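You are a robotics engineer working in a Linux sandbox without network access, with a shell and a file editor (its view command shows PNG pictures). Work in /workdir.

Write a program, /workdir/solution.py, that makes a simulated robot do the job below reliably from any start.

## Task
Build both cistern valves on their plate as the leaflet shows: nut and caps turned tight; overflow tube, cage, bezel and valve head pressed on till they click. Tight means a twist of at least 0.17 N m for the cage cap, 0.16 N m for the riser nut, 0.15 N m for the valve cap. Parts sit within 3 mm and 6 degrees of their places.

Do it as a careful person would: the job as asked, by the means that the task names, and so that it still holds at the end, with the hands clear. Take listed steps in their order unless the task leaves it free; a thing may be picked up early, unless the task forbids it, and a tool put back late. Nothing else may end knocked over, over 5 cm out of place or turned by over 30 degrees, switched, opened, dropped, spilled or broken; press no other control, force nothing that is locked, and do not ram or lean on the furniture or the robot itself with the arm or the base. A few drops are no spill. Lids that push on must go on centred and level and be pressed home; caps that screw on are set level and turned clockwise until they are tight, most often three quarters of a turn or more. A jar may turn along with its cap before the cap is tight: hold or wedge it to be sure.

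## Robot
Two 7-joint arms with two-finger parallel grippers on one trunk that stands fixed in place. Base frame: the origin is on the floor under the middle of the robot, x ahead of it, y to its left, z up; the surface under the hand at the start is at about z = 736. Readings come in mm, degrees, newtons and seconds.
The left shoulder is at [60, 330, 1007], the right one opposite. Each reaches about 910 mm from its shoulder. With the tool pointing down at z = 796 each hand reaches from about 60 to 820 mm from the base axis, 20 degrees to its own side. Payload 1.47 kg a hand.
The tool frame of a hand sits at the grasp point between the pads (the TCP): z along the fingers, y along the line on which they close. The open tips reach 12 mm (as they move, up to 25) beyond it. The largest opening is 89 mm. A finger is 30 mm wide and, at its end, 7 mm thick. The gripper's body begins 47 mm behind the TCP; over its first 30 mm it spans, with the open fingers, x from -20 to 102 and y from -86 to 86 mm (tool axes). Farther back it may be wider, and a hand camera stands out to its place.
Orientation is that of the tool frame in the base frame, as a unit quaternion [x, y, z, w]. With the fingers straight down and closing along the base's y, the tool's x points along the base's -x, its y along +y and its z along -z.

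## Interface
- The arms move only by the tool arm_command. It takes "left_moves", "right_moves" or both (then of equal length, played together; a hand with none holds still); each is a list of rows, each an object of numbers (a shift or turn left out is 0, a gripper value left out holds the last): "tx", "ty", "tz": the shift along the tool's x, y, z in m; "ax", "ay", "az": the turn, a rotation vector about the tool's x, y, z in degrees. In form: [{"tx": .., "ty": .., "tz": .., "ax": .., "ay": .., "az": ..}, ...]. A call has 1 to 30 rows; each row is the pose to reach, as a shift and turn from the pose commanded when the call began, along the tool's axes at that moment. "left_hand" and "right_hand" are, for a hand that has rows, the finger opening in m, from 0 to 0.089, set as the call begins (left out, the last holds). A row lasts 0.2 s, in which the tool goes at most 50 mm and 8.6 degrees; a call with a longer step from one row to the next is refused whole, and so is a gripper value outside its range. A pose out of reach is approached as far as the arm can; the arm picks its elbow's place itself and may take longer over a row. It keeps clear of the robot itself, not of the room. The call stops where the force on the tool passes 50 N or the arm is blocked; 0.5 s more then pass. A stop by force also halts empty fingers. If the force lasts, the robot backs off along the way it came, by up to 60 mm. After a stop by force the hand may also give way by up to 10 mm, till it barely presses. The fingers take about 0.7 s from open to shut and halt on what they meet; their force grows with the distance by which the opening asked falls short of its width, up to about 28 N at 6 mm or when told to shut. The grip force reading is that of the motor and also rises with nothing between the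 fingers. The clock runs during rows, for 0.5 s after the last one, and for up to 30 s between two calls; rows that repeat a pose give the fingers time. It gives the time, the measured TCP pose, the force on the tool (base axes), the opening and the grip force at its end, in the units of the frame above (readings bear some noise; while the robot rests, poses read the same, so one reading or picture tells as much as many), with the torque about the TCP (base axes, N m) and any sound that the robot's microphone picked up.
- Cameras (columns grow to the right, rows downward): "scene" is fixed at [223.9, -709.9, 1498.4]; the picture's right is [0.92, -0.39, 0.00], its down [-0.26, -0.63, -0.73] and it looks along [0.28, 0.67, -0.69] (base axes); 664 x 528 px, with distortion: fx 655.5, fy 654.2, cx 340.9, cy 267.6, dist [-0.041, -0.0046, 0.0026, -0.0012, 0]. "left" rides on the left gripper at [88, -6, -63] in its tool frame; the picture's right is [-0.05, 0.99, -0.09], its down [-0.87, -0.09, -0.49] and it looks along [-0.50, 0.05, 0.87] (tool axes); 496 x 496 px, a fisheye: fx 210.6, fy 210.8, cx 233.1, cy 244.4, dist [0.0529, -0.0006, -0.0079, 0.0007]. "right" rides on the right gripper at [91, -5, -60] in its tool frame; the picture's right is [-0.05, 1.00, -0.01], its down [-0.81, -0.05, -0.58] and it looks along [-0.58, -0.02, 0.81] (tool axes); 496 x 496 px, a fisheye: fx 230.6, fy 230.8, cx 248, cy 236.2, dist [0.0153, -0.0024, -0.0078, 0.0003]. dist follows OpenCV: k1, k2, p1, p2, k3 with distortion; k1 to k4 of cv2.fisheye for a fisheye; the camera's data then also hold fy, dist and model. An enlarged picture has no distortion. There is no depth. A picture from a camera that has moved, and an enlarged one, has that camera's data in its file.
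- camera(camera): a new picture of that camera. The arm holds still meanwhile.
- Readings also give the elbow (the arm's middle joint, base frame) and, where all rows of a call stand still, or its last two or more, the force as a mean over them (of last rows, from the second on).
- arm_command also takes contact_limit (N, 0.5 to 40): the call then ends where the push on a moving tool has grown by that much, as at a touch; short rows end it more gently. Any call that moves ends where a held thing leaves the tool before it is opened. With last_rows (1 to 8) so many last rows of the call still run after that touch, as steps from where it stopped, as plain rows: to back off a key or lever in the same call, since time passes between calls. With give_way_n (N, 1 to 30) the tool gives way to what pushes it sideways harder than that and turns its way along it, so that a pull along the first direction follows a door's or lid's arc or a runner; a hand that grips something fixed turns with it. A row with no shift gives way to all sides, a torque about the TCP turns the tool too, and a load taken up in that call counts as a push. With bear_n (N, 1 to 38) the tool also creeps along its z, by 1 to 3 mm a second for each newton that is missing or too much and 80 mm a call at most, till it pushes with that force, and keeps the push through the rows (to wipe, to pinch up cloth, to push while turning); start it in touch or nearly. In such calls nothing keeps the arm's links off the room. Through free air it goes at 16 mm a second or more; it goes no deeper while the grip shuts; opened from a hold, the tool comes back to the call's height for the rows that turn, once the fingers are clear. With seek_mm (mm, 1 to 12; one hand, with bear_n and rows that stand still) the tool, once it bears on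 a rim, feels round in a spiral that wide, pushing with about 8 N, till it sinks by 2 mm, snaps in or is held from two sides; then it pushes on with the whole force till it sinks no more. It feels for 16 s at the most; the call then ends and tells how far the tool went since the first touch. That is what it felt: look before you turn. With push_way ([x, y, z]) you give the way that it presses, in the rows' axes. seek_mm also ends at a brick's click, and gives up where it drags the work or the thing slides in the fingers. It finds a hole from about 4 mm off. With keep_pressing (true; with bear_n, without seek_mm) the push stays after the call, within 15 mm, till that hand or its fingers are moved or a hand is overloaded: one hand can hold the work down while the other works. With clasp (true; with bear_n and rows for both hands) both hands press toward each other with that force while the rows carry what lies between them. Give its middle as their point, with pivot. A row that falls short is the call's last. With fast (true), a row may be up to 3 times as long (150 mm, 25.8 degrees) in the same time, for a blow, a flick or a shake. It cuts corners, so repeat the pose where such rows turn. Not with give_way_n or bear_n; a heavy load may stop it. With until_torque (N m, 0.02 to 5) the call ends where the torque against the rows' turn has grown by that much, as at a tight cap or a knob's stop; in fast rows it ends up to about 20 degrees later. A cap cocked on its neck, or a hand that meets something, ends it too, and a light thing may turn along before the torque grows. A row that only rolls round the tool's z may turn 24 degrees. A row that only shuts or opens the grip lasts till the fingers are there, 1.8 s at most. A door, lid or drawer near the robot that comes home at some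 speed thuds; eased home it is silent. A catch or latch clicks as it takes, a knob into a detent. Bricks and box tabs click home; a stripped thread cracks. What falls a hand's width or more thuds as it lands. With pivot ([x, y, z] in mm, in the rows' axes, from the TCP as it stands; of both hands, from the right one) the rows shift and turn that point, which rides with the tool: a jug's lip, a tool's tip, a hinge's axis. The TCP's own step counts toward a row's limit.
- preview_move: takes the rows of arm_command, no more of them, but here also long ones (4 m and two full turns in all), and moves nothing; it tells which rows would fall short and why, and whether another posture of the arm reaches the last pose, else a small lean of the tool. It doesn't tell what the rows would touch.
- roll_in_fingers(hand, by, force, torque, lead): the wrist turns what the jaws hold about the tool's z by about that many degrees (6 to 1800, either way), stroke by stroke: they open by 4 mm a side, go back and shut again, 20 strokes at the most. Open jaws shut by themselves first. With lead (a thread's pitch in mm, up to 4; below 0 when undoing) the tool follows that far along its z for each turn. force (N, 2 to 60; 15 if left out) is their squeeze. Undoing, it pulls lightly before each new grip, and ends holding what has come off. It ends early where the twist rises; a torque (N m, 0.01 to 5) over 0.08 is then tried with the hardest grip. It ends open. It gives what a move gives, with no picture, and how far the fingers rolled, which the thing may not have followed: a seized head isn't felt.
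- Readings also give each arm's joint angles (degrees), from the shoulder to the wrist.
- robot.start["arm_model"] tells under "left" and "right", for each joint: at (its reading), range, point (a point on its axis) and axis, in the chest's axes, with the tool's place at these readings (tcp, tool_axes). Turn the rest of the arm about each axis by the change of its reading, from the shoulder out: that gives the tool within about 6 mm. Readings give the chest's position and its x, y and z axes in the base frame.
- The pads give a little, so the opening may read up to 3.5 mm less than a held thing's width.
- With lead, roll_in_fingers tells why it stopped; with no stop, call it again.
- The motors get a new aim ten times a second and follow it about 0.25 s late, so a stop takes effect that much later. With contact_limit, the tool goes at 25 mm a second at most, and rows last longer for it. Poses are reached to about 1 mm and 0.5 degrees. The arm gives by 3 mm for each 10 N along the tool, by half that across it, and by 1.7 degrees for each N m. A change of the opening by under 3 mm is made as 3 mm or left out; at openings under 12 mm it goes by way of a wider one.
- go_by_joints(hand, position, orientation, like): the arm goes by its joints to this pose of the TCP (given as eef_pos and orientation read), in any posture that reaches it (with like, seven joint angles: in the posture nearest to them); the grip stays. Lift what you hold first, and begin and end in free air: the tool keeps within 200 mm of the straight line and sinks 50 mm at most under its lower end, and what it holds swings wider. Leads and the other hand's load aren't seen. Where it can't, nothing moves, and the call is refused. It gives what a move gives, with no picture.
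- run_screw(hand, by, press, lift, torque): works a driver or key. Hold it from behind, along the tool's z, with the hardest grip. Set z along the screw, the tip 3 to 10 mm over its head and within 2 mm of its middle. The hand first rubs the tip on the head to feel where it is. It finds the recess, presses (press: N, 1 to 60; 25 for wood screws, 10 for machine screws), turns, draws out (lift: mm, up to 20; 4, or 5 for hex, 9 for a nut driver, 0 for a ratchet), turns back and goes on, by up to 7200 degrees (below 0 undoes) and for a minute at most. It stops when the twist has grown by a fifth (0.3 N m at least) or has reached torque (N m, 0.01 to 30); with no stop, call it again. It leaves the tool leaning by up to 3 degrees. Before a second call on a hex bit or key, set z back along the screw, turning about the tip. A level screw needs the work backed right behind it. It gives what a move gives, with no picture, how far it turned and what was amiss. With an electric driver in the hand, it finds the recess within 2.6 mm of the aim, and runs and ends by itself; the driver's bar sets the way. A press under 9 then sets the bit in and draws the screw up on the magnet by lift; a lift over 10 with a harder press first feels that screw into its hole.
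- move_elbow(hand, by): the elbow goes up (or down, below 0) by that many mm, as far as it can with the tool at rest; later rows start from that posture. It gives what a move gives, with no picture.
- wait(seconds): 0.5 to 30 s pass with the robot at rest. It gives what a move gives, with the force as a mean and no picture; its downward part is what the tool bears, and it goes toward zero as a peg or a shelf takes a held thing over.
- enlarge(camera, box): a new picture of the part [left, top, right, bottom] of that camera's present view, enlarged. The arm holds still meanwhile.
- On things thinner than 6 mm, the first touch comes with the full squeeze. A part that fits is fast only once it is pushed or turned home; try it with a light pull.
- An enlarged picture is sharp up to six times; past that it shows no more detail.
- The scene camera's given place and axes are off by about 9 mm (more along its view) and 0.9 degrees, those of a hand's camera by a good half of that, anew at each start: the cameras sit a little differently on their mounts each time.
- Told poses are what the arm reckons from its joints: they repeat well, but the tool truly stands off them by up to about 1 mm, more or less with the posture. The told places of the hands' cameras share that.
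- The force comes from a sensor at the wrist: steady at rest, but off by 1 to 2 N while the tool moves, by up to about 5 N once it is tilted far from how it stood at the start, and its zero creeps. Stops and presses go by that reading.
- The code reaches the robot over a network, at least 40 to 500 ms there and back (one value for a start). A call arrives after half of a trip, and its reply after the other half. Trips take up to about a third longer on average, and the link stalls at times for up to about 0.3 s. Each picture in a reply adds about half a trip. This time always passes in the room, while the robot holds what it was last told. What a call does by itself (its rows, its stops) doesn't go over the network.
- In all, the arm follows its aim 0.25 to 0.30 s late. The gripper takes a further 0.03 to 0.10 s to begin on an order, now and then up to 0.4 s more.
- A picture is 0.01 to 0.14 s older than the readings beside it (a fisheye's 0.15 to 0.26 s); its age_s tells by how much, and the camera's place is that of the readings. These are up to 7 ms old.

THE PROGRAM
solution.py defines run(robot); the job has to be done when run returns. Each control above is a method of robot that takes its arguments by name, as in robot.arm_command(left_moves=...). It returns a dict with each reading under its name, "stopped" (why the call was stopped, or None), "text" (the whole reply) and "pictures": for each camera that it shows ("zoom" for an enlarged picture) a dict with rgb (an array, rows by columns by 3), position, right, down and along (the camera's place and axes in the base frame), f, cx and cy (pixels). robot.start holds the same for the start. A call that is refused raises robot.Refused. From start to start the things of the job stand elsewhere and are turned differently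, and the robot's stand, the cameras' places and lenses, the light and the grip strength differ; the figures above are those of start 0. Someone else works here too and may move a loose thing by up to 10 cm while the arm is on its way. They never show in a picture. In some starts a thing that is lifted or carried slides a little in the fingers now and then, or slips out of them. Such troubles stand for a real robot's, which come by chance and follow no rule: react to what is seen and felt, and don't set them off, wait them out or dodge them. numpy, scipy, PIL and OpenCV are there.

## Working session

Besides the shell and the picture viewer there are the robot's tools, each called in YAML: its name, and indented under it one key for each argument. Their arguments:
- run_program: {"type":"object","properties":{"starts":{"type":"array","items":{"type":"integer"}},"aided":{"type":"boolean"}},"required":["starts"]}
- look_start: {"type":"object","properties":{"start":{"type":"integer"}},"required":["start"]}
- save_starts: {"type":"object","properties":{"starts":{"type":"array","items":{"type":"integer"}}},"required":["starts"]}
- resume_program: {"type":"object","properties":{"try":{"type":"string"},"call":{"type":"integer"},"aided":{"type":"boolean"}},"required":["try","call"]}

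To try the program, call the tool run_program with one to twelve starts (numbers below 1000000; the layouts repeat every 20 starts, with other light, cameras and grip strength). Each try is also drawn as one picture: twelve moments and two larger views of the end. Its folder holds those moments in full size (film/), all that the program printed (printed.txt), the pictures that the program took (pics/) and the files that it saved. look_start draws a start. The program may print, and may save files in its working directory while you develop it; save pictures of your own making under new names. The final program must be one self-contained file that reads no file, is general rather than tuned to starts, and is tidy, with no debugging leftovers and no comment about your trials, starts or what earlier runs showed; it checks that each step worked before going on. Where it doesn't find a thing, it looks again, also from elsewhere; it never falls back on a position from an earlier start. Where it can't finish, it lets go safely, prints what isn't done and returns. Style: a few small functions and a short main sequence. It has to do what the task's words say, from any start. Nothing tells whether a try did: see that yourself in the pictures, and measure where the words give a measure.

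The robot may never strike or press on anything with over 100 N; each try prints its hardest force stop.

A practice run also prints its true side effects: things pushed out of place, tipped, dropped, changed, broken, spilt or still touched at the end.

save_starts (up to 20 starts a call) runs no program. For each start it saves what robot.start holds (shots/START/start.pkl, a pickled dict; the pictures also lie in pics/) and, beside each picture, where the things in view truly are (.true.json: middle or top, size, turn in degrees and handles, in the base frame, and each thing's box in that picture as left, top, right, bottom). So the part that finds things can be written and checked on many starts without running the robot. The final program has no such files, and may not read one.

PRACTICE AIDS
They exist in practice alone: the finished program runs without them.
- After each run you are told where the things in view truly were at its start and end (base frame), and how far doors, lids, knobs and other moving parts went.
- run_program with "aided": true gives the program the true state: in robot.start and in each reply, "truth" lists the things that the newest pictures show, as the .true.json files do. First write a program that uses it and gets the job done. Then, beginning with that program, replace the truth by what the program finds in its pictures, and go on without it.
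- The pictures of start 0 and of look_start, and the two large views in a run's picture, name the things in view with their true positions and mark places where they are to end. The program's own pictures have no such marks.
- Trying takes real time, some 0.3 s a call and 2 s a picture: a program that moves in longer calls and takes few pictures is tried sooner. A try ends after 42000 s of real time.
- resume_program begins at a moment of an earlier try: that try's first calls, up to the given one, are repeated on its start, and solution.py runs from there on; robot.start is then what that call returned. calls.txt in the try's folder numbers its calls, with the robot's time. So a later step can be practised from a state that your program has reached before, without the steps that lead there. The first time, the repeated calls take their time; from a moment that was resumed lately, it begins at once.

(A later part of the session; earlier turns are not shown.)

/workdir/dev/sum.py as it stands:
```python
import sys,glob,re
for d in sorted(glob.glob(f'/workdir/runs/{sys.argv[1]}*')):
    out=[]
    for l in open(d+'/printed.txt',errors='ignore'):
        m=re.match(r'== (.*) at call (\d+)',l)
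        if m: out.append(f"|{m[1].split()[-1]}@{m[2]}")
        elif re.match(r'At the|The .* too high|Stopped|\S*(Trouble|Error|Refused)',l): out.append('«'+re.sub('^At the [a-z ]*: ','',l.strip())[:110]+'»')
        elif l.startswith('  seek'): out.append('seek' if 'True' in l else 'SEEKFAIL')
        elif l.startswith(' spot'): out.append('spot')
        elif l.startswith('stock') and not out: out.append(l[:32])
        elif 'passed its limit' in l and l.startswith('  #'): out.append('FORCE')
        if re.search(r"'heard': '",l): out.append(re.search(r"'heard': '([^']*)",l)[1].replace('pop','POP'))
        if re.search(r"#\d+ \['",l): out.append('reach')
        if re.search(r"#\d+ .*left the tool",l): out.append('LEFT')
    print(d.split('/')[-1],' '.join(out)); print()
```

run_program:
  starts: [0,3,4]
  aided: true

```text
start 0: the program ran to its end; ended at 2013 s after 1492 calls; force stops 0; side effects: none; picture: runs/044_start0/film.png
truly, at the start (base frame, mm): outlet seal middle [352.0, 148.0, 744.0], turned 122.0 degrees; half flush float middle [620.0, -9.0, 748.0], turned 7.0 degrees; float spacer middle [576.0, 354.0, 744.0], turned 172.0 degrees; full flush float middle [394.0, -223.0, 744.0], turned 60.0 degrees; ring button middle [315.0, 52.0, 747.0], turned 123.0 degrees; centre button middle [301.0, -100.0, 749.0], turned 153.0 degrees; cone washer middle [451.0, -97.0, 740.0], turned 16.0 degrees; grit filter middle [359.0, -292.0, 746.0], turned -150.0 degrees; riser pipe middle [523.0, -166.0, 780.0], turned 109.0 degrees; float stop middle [584.0, -221.0, 743.0], turned 152.0 degrees; fill float middle [654.0, -328.0, 756.0], turned 61.0 degrees; diaphragm middle [510.0, -295.0, 744.0], turned -111.0 degrees;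 overflow tube middle [595.0, 94.0, 752.0], turned -25.0 degrees; valve cage middle [611.0, 493.0, 768.0], turned 26.0 degrees; cage cap middle [636.0, 87.0, 748.0], turned 171.0 degrees; button bezel middle [498.0, 220.0, 750.0], turned -41.0 degrees
truly, at the end (base frame, mm): outlet seal middle [488.0, 107.0, 761.0], turned 75.0 degrees; half flush float middle [488.0, 107.0, 798.0], turned 7.0 degrees; float spacer middle [488.0, 107.0, 818.0], turned -173.0 degrees; full flush float middle [488.0, 107.0, 835.0], turned 84.0 degrees; ring button middle [315.0, 52.0, 747.0], turned 123.0 degrees; centre button middle [301.0, -100.0, 749.0], turned 153.0 degrees; cone washer middle [501.0, -13.0, 768.0], turned -1.0 degrees; riser pipe middle [500.0, -12.0, 815.0], turned 119.0 degrees; float stop middle [500.0, -13.0, 785.0], turned -93.0 degrees; fill float middle [500.0, -13.0, 811.0], turned 161.0 degrees; diaphragm middle [511.0, -296.0, 744.0], turned -110.0 degrees; overflow tube middle [488.0, 107.0, 808.0], turned -22.0 degrees; valve cage middle [488.0, 107.0, 811.0], turned 22.0 degrees; cage cap middle [488.0, 107.0, 869.0], turned -92.0 degrees; button bezel middle [498.0, 220.0, 750.0], turned -41.0 degrees; riser nut middle [500.0, -13.0, 768.0], turned 47.0 degrees

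start 3: the program ran to its end; ended at 2502 s after 1460 calls; force stops 0; side effects: none; picture: runs/044_start3/film.png
truly, at the start (base frame, mm): outlet seal middle [360.0, 67.0, 739.0], turned -97.0 degrees; half flush float middle [246.0, 516.0, 743.0], turned 57.0 degrees; float spacer middle [262.0, 392.0, 739.0], turned -154.0 degrees; full flush float middle [373.0, 310.0, 739.0], turned 41.0 degrees; ring button middle [443.0, 330.0, 742.0], turned 103.0 degrees; centre button middle [494.0, -99.0, 744.0], turned 4.0 degrees; cone washer middle [382.0, 246.0, 734.0], turned -156.0 degrees; grit filter middle [304.0, 233.0, 741.0], turned -73.0 degrees; riser pipe middle [585.0, 3.0, 778.0], turned -97.0 degrees; float stop middle [386.0, 447.0, 737.0], turned -136.0 degrees; fill float middle [377.0, -126.0, 751.0], turned 91.0 degrees; diaphragm middle [522.0, -149.0, 738.0], turned 4.0 degrees; overflow tube middle [542.0, 134.0, 748.0], turned 169.0 degrees; valve cage middle [516.0, 468.0, 765.0], turned 168.0 degrees; cage cap middle [449.0, -185.0, 743.0], turned -53.0 degrees; button bezel middle [593.0, -124.0, 745.0], turned 175.0 degrees
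truly, at the end (base frame, mm): outlet seal middle [464.0, 131.0, 758.0], turned -128.0 degrees; half flush float middle [465.0, 131.0, 798.0], turned 32.0 degrees; float spacer middle [465.0, 131.0, 820.0], turned 176.0 degrees; full flush float middle [465.0, 131.0, 839.0], turned -156.0 degrees; ring button middle [443.0, 330.0, 742.0], turned 103.0 degrees; centre button middle [494.0, -99.0, 744.0], turned 4.0 degrees; cone washer middle [471.0, -1.0, 765.0], turned -117.0 degrees; grit filter middle [471.0, -1.0, 800.0], turned -163.0 degrees; riser pipe middle [470.0, -1.0, 816.0], turned -114.0 degrees; float stop middle [471.0, -1.0, 784.0], turned 131.0 degrees; fill float middle [471.0, -1.0, 812.0], turned 179.0 degrees; diaphragm middle [522.0, -149.0, 738.0], turned 3.0 degrees; overflow tube middle [464.0, 131.0, 809.0], turned 21.0 degrees; valve cage middle [465.0, 131.0, 813.0], turned 20.0 degrees; cage cap middle [465.0, 131.0, 876.0], turned 96.0 degrees; button bezel middle [593.0, -124.0, 745.0], turned 175.0 degrees

start 4: the program ran to its end; ended at 1549 s after 978 calls; force stops 0; side effects: none; picture: runs/044_start4/film.png
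truly, at the start (base frame, mm): outlet seal middle [400.0, 506.0, 754.0], turned 1.0 degrees; half flush float middle [344.0, 292.0, 758.0], turned -88.0 degrees; float spacer middle [301.0, 353.0, 754.0], turned 126.0 degrees; full flush float middle [550.0, 504.0, 754.0], turned -102.0 degrees; ring button middle [598.0, 378.0, 757.0], turned -110.0 degrees; centre button middle [410.0, 54.0, 759.0], turned -160.0 degrees; cone washer middle [312.0, -98.0, 749.0], turned -9.0 degrees; grit filter middle [420.0, 12.0, 756.0], turned -165.0 degrees; riser pipe middle [405.0, -268.0, 790.0], turned -152.0 degrees; float stop middle [320.0, -202.0, 752.0], turned 81.0 degrees; fill float middle [650.0, -284.0, 765.0], turned 108.0 degrees; diaphragm middle [351.0, -4.0, 753.0], turned -46.0 degrees; overflow tube middle [367.0, 139.0, 762.0], turned 156.0 degrees; valve cage middle [459.0, 361.0, 778.0], turned -88.0 degrees; cage cap middle [714.0, 505.0, 757.0], turned 72.0 degrees; button bezel middle [593.0, 101.0, 760.0], turned 35.0 degrees
truly, at the end (base frame, mm): outlet seal middle [492.0, 99.0, 771.0], turned -172.0 degrees; half flush float middle [492.0, 100.0, 809.0], turned -88.0 degrees; float spacer middle [491.0, 100.0, 830.0], turned 112.0 degrees; full flush float middle [492.0, 100.0, 847.0], turned -147.0 degrees; ring button middle [598.0, 378.0, 757.0], turned -110.0 degrees; centre button middle [410.0, 54.0, 759.0], turned -160.0 degrees; cone washer middle [489.0, -23.0, 778.0], turned 16.0 degrees; grit filter middle [489.0, -23.0, 811.0], turned -164.0 degrees; riser pipe middle [488.0, -23.0, 826.0], turned -123.0 degrees; float stop middle [488.0, -24.0, 796.0], turned 93.0 degrees; fill float middle [489.0, -23.0, 822.0], turned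 -162.0 degrees; diaphragm middle [350.0, -3.0, 753.0], turned -47.0 degrees; overflow tube middle [492.0, 99.0, 820.0], turned -78.0 degrees; valve cage middle [491.0, 100.0, 823.0], turned 17.0 degrees; cage cap middle [491.0, 100.0, 882.0], turned 6.0 degrees; button bezel middle [593.0, 101.0, 760.0], turned 35.0 degrees
```

```bash
cd /workdir; python dev/sum.py 044
```

```text
044_start0 stock 19 level 740.1 scale 0.961 |washer@116 «the cone washer is not on its valve.» «no way to take the cone washer.» «the cone washer is nowhere to be seen.» «no way to take the cone washer.» «the cone washer is nowhere to be seen.» |seal@403 LEFT LEFT «the left arm did not get where it should.» thud «the outlet seal has slipped.» LEFT LEFT |filter@523 seek seek |tube@609 spot snap |pipe@662 |float@688 seek |nut@720 reach reach reach |spacer@938 seek |stop@970 thud LEFT «the right arm was stopped on its way.» |float@1035 seek |float@1075 LEFT «the right arm was stopped on its way.» |cage@1134 spot spot snap |head@1203 seek seek snap |cap@1248 seek POP «a snap fit came loose.» snap |diaphragm@1365 «the diaphragm has slipped.» «The diaphragm sits too high.» «the diaphragm has slipped.» «The diaphragm sits too high.» «the diaphragm has slipped.» «The diaphragm sits too high.» «the diaphragm has slipped.» «The diaphragm sits too high.» «the diaphragm has slipped.» «The diaphragm sits too high.» «the diaphragm has slipped.» «The diaphragm sits too high.» «the diaphragm has slipped.» «<run_path>.Trouble: the diaphragm could not be fitted»

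044_start3 stock 19 level 732.1 scale 1.059 |washer@117 |seal@139 |filter@169 seek SEEKFAIL |tube@310 spot seek snap |pipe@359 |float@383 |nut@410 reach |spacer@616 |stop@645 |float@669 thud LEFT «the left arm was stopped on its way.» |float@727 |cage@756 spot seek snap LEFT |head@835 SEEKFAIL SEEKFAIL SEEKFAIL snap |cap@1099 thud LEFT «the right arm was stopped on its way.» seek |diaphragm@1239 «the diaphragm has slipped.» «the diaphragm has slipped.» «the diaphragm has slipped.» «the diaphragm has slipped.» «the diaphragm has slipped.» «the diaphragm has slipped.» «the diaphragm has slipped.» «<run_path>.Trouble: the diaphragm could not be fitted»

044_start4 stock 19 level 747.2 scale 0.989 |washer@116 |seal@136 «the outlet seal is not where it was.» LEFT |filter@190 seek seek |tube@252 spot snap |pipe@298 |float@327 |nut@356 |spacer@547 |stop@579 |float@605 |float@634 |cage@663 spot snap |head@719 snap |cap@754 |diaphragm@849 «the diaphragm has slipped.» «The diaphragm sits too high.» «the diaphragm has slipped.» «The diaphragm sits too high.» «the diaphragm has slipped.» «The diaphragm sits too high.» «the diaphragm has slipped.» «The diaphragm sits too high.» «the diaphragm has slipped.» «The diaphragm sits too high.» «the diaphragm has slipped.» «The diaphragm sits too high.» «the diaphragm has slipped.» «<run_path>.Trouble: the diaphragm could not be fitted»
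```

```bash
cd /workdir; wc -l src/*; cat src/1_parts.py src/2_vision.py
```

```text
  280 src/1_parts.py
  152 src/2_vision.py
  282 src/3_arm.py
  130 src/4_survey.py
  132 src/5_work.py
  204 src/6_hands.py
  184 src/7_fit.py
   98 src/8_main.py
 1462 total
"""Builds the fill valve and the flush valve on their plate, in the leaflet's order.

Every part is a body of revolution. It is found, and later measured in the hand, by fitting its
outline to the edges in the hand cameras' pictures. Units: mm, degrees, newtons, base frame.
"""
import itertools
from contextlib import suppress
from dataclasses import dataclass, replace

import cv2
import numpy as np
from scipy import ndimage
from scipy.spatial import ConvexHull, cKDTree
from scipy.spatial.transform import Rotation

UP = np.array([0, 0, 1.0])
FLAT = np.array([1, 1, 0.0])


class Trouble(Exception):
    """A step did not go as it should."""


# ---------------------------------------------------------------- geometry

def norm(v):
    return np.linalg.norm(v, axis=-1)


def unit(v):
    return v / np.maximum(norm(v), 1e-9)[..., None]


def turn(vector):
    return Rotation.from_rotvec(vector, degrees=True).as_matrix()


def turn_vector(matrix):
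    return Rotation.from_matrix(matrix).as_rotvec(degrees=True)


def swing(a, b):
    """The shortest turn from direction a to direction b, as a vector."""
    axis = np.cross(a, b)
    return unit(axis) * np.degrees(np.arctan2(norm(axis), a @ b))


def heading(angle):
    return np.array([np.cos(np.radians(angle)), np.sin(np.radians(angle)), 0])


def bearing(v):
    return np.degrees(np.arctan2(v[1], v[0]))


def wrap(angle, period=360):
    return (angle + period / 2) % period - period / 2


def frame(z, x):
    y = unit(np.cross(z, x))
    return np.array([np.cross(y, unit(z)), y, unit(z)]).T


def grid(xs, ys, zs):
    return np.stack(np.meshgrid(xs, ys, zs, indexing="ij"), -1).reshape(-1, 3)


# ---------------------------------------------------------------- the parts

class Shape:
    """A body of revolution, from closed sections of (radius, height[, chamfer]) corners."""

    def __init__(self, *sections):
        loops = []
        for section in sections:
            points = np.array([corner[:2] for corner in section], float)
            loop = []
            for a, b, c, corner in zip(np.roll(points, 1, 0), points, np.roll(points, -1, 0), section):
                loop += [b + corner[2] * unit(end - b) for end in (a, c)] if corner[2:] else [b]
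            loops.append(np.array(loop))
        self.corner = np.vstack(loops)
        self.side = np.vstack([np.roll(loop, -1, 0) - loop for loop in loops])
        self.normal = unit(self.side)[:, ::-1] * [1, -1]
        self.last_normal = unit(np.vstack([loop - np.roll(loop, 1, 0) for loop in loops]))[:, ::-1] * [1, -1]
        self.radius, self.height = self.corner.max(0)
        self.skin = np.array([r * heading(angle) + z * UP
                              for r, z in self.along_sides(np.ceil(norm(self.side) / 6))[1]
                              for angle in np.linspace(0, 360, int(r) + 2)[1:]])

    def along_sides(self, counts):
        counts = counts.astype(int)
        side = np.repeat(np.arange(len(counts)), counts)
        share = np.concatenate([(np.arange(n) + 0.5) / max(n, 1) for n in counts])
        return side, self.corner[side] + share[:, None] * self.side[side]

    def radius_between(self, low, high):
        ends = np.sort([self.corner[:, 1], self.corner[:, 1] + self.side[:, 1]], 0)
        return self.corner[(ends[1] > low) & (ends[0] < high), 0].max()

    def hides(self, points, eye):
        """Which lines of sight from the points to the eye pass through the shape."""
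        ray, start = unit(eye - points)[:, None], points[:, None]
        (r0, z0), (dr, dz) = self.corner.T, self.side.T
        dz = np.where(abs(dz) < 0.01, 0.01, dz)
        r, dr = r0 + dr / dz * (start[..., 2] - z0), dr / dz * ray[..., 2]
        a = (ray * ray) @ FLAT - dr * dr + 1e-12
        b = (ray * start) @ FLAT - r * dr
        square = b * b - a * ((start * start) @ FLAT - r * r)
        way = (np.sqrt(abs(square)) * np.array([1, -1])[:, None, None] - b) / a
        share = (start[..., 2] + way * ray[..., 2] - z0) / dz
        return ((square > 0) & (way > 0.3) & (share > 0) & (share < 1)).any((0, 2))

    def outline(self, distance, height, count):
        """Points and tangents of the edges seen from (distance, 0, height), and which are contours."""
        angle = np.arange(count) * 2 * np.pi / count
        cos, sin = np.cos(angle), np.sin(angle)
        r, z = self.corner.T[..., None]
        one, other = [n[:, :1] * (distance * cos - r) + n[:, 1:] * (height - z) > 0
                      for n in (self.normal, self.last_normal)]
        i, j = np.nonzero((one | other) & (r > 0))
        edges = [np.c_[r[i, 0] * cos[j], r[i, 0] * sin[j], z[i, 0], -sin[j], cos[j], 0 * j, (one ^ other)[i, j]]]
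        i, at = self.along_sides(np.where(self.normal[:, 0] > 0.3, norm(self.side) * count / 120, 0))
        (r, z), (dr, dz) = at.T, unit(self.side[i]).T
        cos = (r + dr / dz * (height - z)) / max(distance, 1e-6)
        for sin in np.sqrt(abs(1 - cos * cos)) * [[1], [-1]]:
            edges.append(np.c_[r * cos, r * sin, z, dr * cos, dr * sin, dz, r > 0][abs(cos) < 1])
        edges = np.vstack(edges)
        edges = edges[~self.hides(edges[:, :3], np.array([distance, 0, height]))]
        return edges[:, :3], edges[:, 3:6], edges[:, 6] > 0


def ring(inner, outer, height, chamfer=0.8):
    return Shape([(inner, 0, chamfer), (outer, 0, chamfer), (outer, height), (inner, height)])


SHAPES = {
    "seat": Shape([(30, 6), (30, 0), (35.7, 0), (35.7, 8), (32.55, 8), (32.55, 16.15, 1.3), (28.5, 16.15, 1.8),
                   (28.5, 6.15), (19.18, 6.15)]),
    "outlet": Shape([(0, 6), (19.18, 6.15), (0, 6.15)]),
    "inlet": Shape([(0, 0), (15.2, 0), (15.2, 18.1), (8.7, 18.1), (8.7, 56.6), (6.5, 56.6), (6.5, 18), (0, 18)]),
    "cone washer": Shape([(9.25, 0, 0.6), (14.4, 0), (14.4, 5.5), (13.15, 7.55), (9.25, 7.55)]),
    "outlet seal": Shape([(11.1, 0), (27.75, 0, 1.2), (27.75, 3.7), (14.25, 3.7), (14.25, 17.1), (11.1, 17.1, 0.85)]),
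    "grit filter": Shape([(0, 0), (5.55, 0, 0.9), (5.55, 11.4), (8.05, 11.4, 0.5), (8.05, 20.8), (6.5, 20.8),
                          (0, 20.8)]),
    "overflow tube": Shape([(7, 0), (10.55, 0, 0.7), (10.55, 11.8), (13.5, 11.8), (13.5, 23), (18.3, 23, 0.4),
                            (18.3, 26.5), (13.5, 26.5), (13.5, 103.9, 1), (11.5, 103.9), (11.5, 14), (7, 14)]),
    "riser pipe": Shape([(9.15, 0, 0.85), (14.8, 0), (14.8, 3.15), (12.3, 3.15), (12.3, 90, 0.75), (9.15, 90)]),
    "half flush float": ring(14, 21.15, 25),
    "riser nut": Shape([(15.75, 0, 0.8), (19.55, 0), (19.55, 22.7, 0.9), (12.8, 22.7), (12.8, 19.6), (15.75, 19.6)]),
    "float spacer": ring(14, 17.3, 17.1),
    "float stop": ring(13.05, 16.5, 13.3),
    "full flush float": ring(14, 21.15, 17.1),
    "fill float": ring(13, 25.95, 40, 1.45),
    "valve cage": Shape([(32.6, 0, 0.6), (35.6, 0), (35.6, 10.5), (32.6, 10.5)],
                        [(22.45, 37.1), (25, 37.1), (25, 98.5), (20.85, 107.5), (20.85, 117.3), (18.3, 117.3),
                         (18.3, 102.5), (22.45, 98)]),
    "valve head": Shape([(12.7, 0, 0.85), (15.85, 0), (15.85, 12.6), (18.2, 14.6), (18.2, 28.7, 0.6),
                         (15.2, 28.7, 0.5), (15.2, 18.6), (0, 18.6), (0, 13.2), (12.7, 13.2)]),
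    "cage cap": Shape([(21.5, 0, 0.9), (24.95, 0), (24.95, 14.5), (13.5, 14.5), (13.5, 23.95, 0.8), (7.95, 23.95),
                       (7.95, 11.1), (21.5, 11.1)]),
    "diaphragm": Shape([(0, 0), (14.45, 0, 1.2), (14.45, 4), (6.15, 4), (6.15, 15.2), (0, 15.2)]),
    "button bezel": Shape([(14.7, 0), (17.35, 0), (17.35, 9.3), (23.2, 11.5), (23.2, 27.2), (23.75, 27.2),
                           (23.75, 28.7), (20.5, 28.7), (20.5, 13.2), (0, 13.2), (0, 9.5), (14.7, 9.5)]),
    "valve cap": Shape([(18.75, 0, 0.8), (21.95, 0), (21.95, 17.1, 1.2), (0, 17.1), (0, 14.5), (18.75, 14.5)]),
    "ring button": ring(11.15, 19.2, 22.8),
    "centre button": Shape([(0, 0), (10.55, 0, 0.8), (10.55, 26.3, 1.3), (0, 26.3)]),
}
TINTS = {  # log red/green and log blue/green against the plate; the other parts are white, grey or black
    "outlet seal": (0.9, -0.15), "grit filter": (-0.27, -0.33), "half flush float": (-0.17, 0.33),
    "float spacer": (0.3, -1.15), "float stop": (0.6, -0.6), "full flush float": (-0.34, -0.5),
    "fill float": (-0.43, -0.07), "diaphragm": (0.9, -0.2), "valve cap": (-0.44, 0.48), "ring button": (0.17, -0.16),
}
RUBBER = {"cone washer": 1.8, "outlet seal": 8, "diaphragm": 4}  # by how much the fingers squeeze them
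PITCH = 2  # of the threads
CAGE_REST = (45.5, 5)  # where the lying cage bears at its wide end (radius, height)


@dataclass(frozen=True)
class Step:
    """One part's turn in the leaflet."""
    name: str
    post: str  # what it is centred on
    level: float  # its lower face above the plate, once home
    hold: float  # how far below its top the fingertips reach
    rest: float = 0  # how far above home it stops by itself
    push: float = 4  # N that it may take to go home
    clicks: bool = False
    torque: float = 0  # N m, if it screws on


LEAFLET = [
    Step("cone washer", "inlet", 19, 6.5, 0, 16),
    Step("outlet seal", "outlet", 7, 12.5, 10, 22),
    Step("grit filter", "inlet", 45.6, 7.5, 3, 20),
    Step("overflow tube", "outlet seal", 12.6, 30, 5, 42, clicks=True),
    Step("riser pipe", "inlet", 26.6, 30),
    Step("half flush float", "overflow tube", 41, 9),
    Step("riser nut", "riser pipe", 10.6, 7, 10, torque=0.16),
    Step("float spacer", "overflow tube", 66.2, 13),
    Step("float stop", "riser pipe", 33.7, 6),
    Step("full flush float", "overflow tube", 83.3, 13),
    Step("fill float", "riser pipe", 47.4, 25),
    Step("valve cage", "seat", 8.6, 45, 2, 42, clicks=True),
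    Step("valve head", "riser pipe", 102.4, 16, 6.5, 42, clicks=True),
    Step("cage cap", "valve cage", 115.4, 15, 4, torque=0.17),
    Step("diaphragm", "valve head", 121.6, 5.5),
    Step("button bezel", "cage cap", 130.5, 16, 2.5, 42, clicks=True),
    Step("valve cap", "valve head", 123.4, 6.5, 4, torque=0.15),
    Step("ring button", "button bezel", 143.8, 6),
    Step("centre button", "ring button", 143.8, 6),
]


@dataclass(frozen=True)
class Body:
    """A part at a place: the middle of its lower face, the way to its top, and the kit's size."""
    name: str
    foot: np.ndarray
    axis: np.ndarray
    scale: float
    squash: tuple = (0, 0, 0)  # which way, and by what share, the fingers flatten it

    @property
    def shape(self):
        return SHAPES[self.name]

    @property
    def height(self):
        return self.shape.height * self.scale

    @property
    def radius(self):
        return self.shape.radius * self.scale

    @property
    def middle(self):
        return self.foot + self.axis * self.height / 2

    @property
    def top(self):
        return self.foot + self.axis * self.height

    @property
    def upright(self):
        return self.axis[2] > 0.9

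    @property
    def axes(self):
        return frame(self.axis, np.array([0.7, 0.3, 0.65]))

    @property
    def skin(self):
        return self.foot + self.scale * self.shape.skin @ self.axes.T

    def moved(self, shift, rotation=np.eye(3)):
        return replace(self, foot=rotation @ self.foot + shift, axis=rotation @ self.axis, squash=rotation @ self.squash)

    def hides(self, points, eye):
        own = self.axes / self.scale
        return self.shape.hides((points - self.foot) @ own, (eye - self.foot) @ own)

    def outline(self, eye, count):
        axes = frame(self.axis, eye - self.foot + 1e-6)
        distance, _, height = (eye - self.foot) @ axes / self.scale
        points, tangents, contour = self.shape.outline(distance, height, count)
        axes = axes - np.outer(self.squash, unit(np.array(self.squash)) @ axes)
        return self.foot + self.scale * points @ axes.T, tangents @ axes.T, contour


def lying(name, scale, angle):
    """The part at rest on its side, with its middle over the origin and its top toward the angle."""
    shape = SHAPES[name]
    corners = np.vstack([shape.corner, CAGE_REST]) if name == "valve cage" else shape.corner
    faces = ConvexHull(corners).equations
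    faces = faces[faces[:, 0] > 0.5]
    rises = -faces[:, 1] * shape.height / 2 - faces[:, 2]
    across, along, _ = faces[rises.argmin()]
    axis = across * heading(angle) - along * UP
    return Body(name, scale * (rises.min() * UP - axis * shape.height / 2), axis, scale)


# ---------------------------------------------------------------- seeing

PIXEL = 0.6  # mm a pixel at which outlines are searched for


@dataclass(eq=False)
class View:
    """A pinhole picture, with the camera's place and what rides in front of it: the hand and its load."""
    image: np.ndarray
    eye: np.ndarray
    axes: np.ndarray
    focal: float
    centre: np.ndarray
    riders: list
    white: np.ndarray
    directions: np.ndarray = None

    def project(self, points):
        local = (points - self.eye) @ self.axes
        return local[..., :2] / local[..., 2:] * self.focal + self.centre

    def sample(self, image, points, outside=np.nan):
        return cv2.remap(image, self.project(points).astype("f"), None, cv2.INTER_LINEAR, borderValue=(outside,) * 3)

    def edge_map(self, near):
        """For each pixel, how clear an edge is and which way it runs (as a doubled angle)."""
        if self.directions is None:
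            size = max(1, PIXEL * self.focal / ((near - self.eye) @ self.axes[:, 2]))
            image = cv2.GaussianBlur(self.image, (0, 0), 0.6 * size)
            slope = (cv2.Sobel(image, -1, 1, 0) + 1j * cv2.Sobel(image, -1, 0, 1)) * np.float32(size / 8)
            square = np.nan_to_num((slope ** 2).sum(2) * (image.mean(2) + 25) ** -2)
            square /= abs(square) + 0.03 ** 2
            self.directions = cv2.GaussianBlur(np.dstack([square.real, square.imag]), (0, 0), size)
        return self.directions

    def shows(self, points, others=()):
        shown = (self.sample(self.image, points[None])[0, :, 0] >= 0) & ((points - self.eye) @ self.axes[:, 2] > 0)
        for thing in (*self.riders, *others):
            shown[shown] = ~thing.hides(points[shown], self.eye)
        return shown

    def outline(self, body, others=(), count=48):
        """The body's edge points that this view can show, their tangents and weights."""
        points, tangents, contour = body.outline(self.eye, count)
        shown = self.shows(points, others)
        return points[shown], tangents[shown], np.where(contour[shown], 1, 0.25)

    def edges(self, points, tangents, span):
        """The way across the outline at each point, how far off the nearest edge is, and how clear."""
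        across = unit(np.cross(points - self.eye, tangents))
        step = max(span / 8, 0.6 * np.median((points - self.eye) @ self.axes[:, 2]) / self.focal)
        offsets = np.arange(-9, 10) * step
        line = points[:, None] + offsets[:, None] * across[:, None]
        values = sum(self.sample(self.image, line + k * tangents[:, None]) for k in (-0.6, 0, 0.6)) / 3
        change = np.nan_to_num(norm(values[:, 2:] - values[:, :-2]) / (values.mean((1, 2))[:, None] + 25))
        a, b, c = change[:, :-2], change[:, 1:-1], change[:, 2:]
        peaks = b * (b >= np.maximum(a, c))
        best = np.arange(len(points)), (peaks * np.exp(-(offsets[2:-2] / span) ** 2)).argmax(1)
        fine = np.clip(0.5 * (c - a) / (2 * b - a - c + 1e-9), -1, 1)
        return across, offsets[2:-2][best[1]] + step * fine[best], np.minimum(peaks[best] / 0.08, 1) ** 2

    def tint(self, points):
        red, green, blue = np.log(np.median(np.nan_to_num(self.sample(self.image, points[None])[0]), 0) + 8)
        return np.array([red - green, blue - green])

    def off_colour(self, body, others=()):
        """How far the picture's colour is from the body's, in multiples of the usual spread."""
        points, tint = body.skin[self.shows(body.skin, (body, *others))], np.array(TINTS.get(body.name, (0.05, -0.05)))
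        return norm(self.tint(points) - self.white - tint) / (0.08 + 0.25 * norm(tint)) if len(points) else 0


def mosaic(views, level):
    """Joins pictures taken from one place into one that looks straight down."""
    eye = views[0].eye
    xs, ys = np.arange(360, -190, -PIXEL), np.arange(330, -330, -PIXEL)
    points = (grid(xs, ys, [level - eye[2]]) + eye).reshape(len(xs), len(ys), 3)
    inset = np.minimum(np.arange(496), np.arange(496)[::-1])
    feather = np.clip(np.minimum.outer(inset, inset) - 1, 0, 25).astype("f")
    image = total = 0
    for view in views:
        weight = view.sample(feather, points, 0)[..., None]
        image, total = image + weight * view.sample(view.image, points, 0), total + weight
    return View(image / np.where(total > 0, total, np.nan), eye, frame(-UP, heading(-90)), (eye[2] - level) / PIXEL,
                np.array([ys[0], xs[0]]) / PIXEL, views[0].riders, views[0].white)


def scan(body, views, shifts, others=()):
    """For each of the body's shifted places, how well the edges there run along its outline."""
    scores, total = np.zeros(len(shifts)), 10
    for view in views:
        points, tangents, weights = view.outline(body, others, 24)
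        if len(points):
            way = (unit(view.project(points + tangents) - view.project(points)) @ [1, 1j]) ** 2
            found = view.sample(view.edge_map(body.middle), points + shifts[:, None], 0)
            scores -= (found[..., 0] * way.real + found[..., 1] * way.imag) @ weights
            total += weights.sum()
    return scores / total


def search(body, views, shifts):
    """The best of the shifted places: (score, body)."""
    scores = scan(body, views, shifts)
    return scores.max(), body.moved(shifts[scores.argmax()])


def fit(body, views, shift, tilt=0, others=()):
    """Draws the outline onto the edges; gives the share of it that then lies on edges, and the body.

    Shift (to the picture's right, ahead, up) and tilt say how far off the first guess may be.
    """
    ways = np.kron(np.eye(2), frame(UP, views[0].axes[:, 0]))
    trust = ways / (np.array([*shift, tilt, tilt, tilt]) + 1e-3) ** 2 @ ways.T
    change, match = np.zeros(6), 0
    for span in (2, 1.4, 1, 0.7, 0.5, 0.5):
        matrix, vector, match, total = trust.copy(), -trust @ change, 0, 10
        for view in views:
            points, tangents, weights = view.outline(body, others)
            if len(points):
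                across, offsets, clear = view.edges(points, tangents, span)
                slopes = np.c_[across, np.radians(np.cross(points - body.middle, across))]
                match, total = match + weights @ (clear * np.exp(-(offsets / 0.5) ** 2)), total + weights.sum()
                weights = 4 * weights * clear / (1 + (3 * offsets / span) ** 2) ** 2
                matrix += slopes.T * weights @ slopes
                vector += slopes.T @ (weights * offsets)
        step = np.linalg.solve(matrix, vector)
        change, match = change + step, match / total
        axis = turn(step[3:6]) @ body.axis
        body = replace(body, foot=body.middle + step[:3] - axis * body.height / 2, axis=axis)
    return match, body


def locate(body, views, shifts, shift, tilt, others=()):
    """Fits the body where it is expected and at the likeliest of the shifted places: (match, body)."""
    scores, fits = scan(body, views, shifts, others), []
    for _ in range(5):
        best = shifts[scores.argmax()]
        scores[norm(shifts - best) < 1.3] = -1
        fits.append(fit(body.moved(best), views, shift, tilt, others))
    near, far = fit(body, views, shift, tilt, others), max(fits, key=first)
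    return far if far[0] > near[0] + 0.05 else near


def around(reach, rise=0, step=1.0):
    """Shifts to all sides, and up and down."""
    ways = [step * np.arange(-(limit // step), limit // step + 1) for limit in (reach, reach, rise)]
    return grid(*ways)


def first(pair):
    return pair[0]
```

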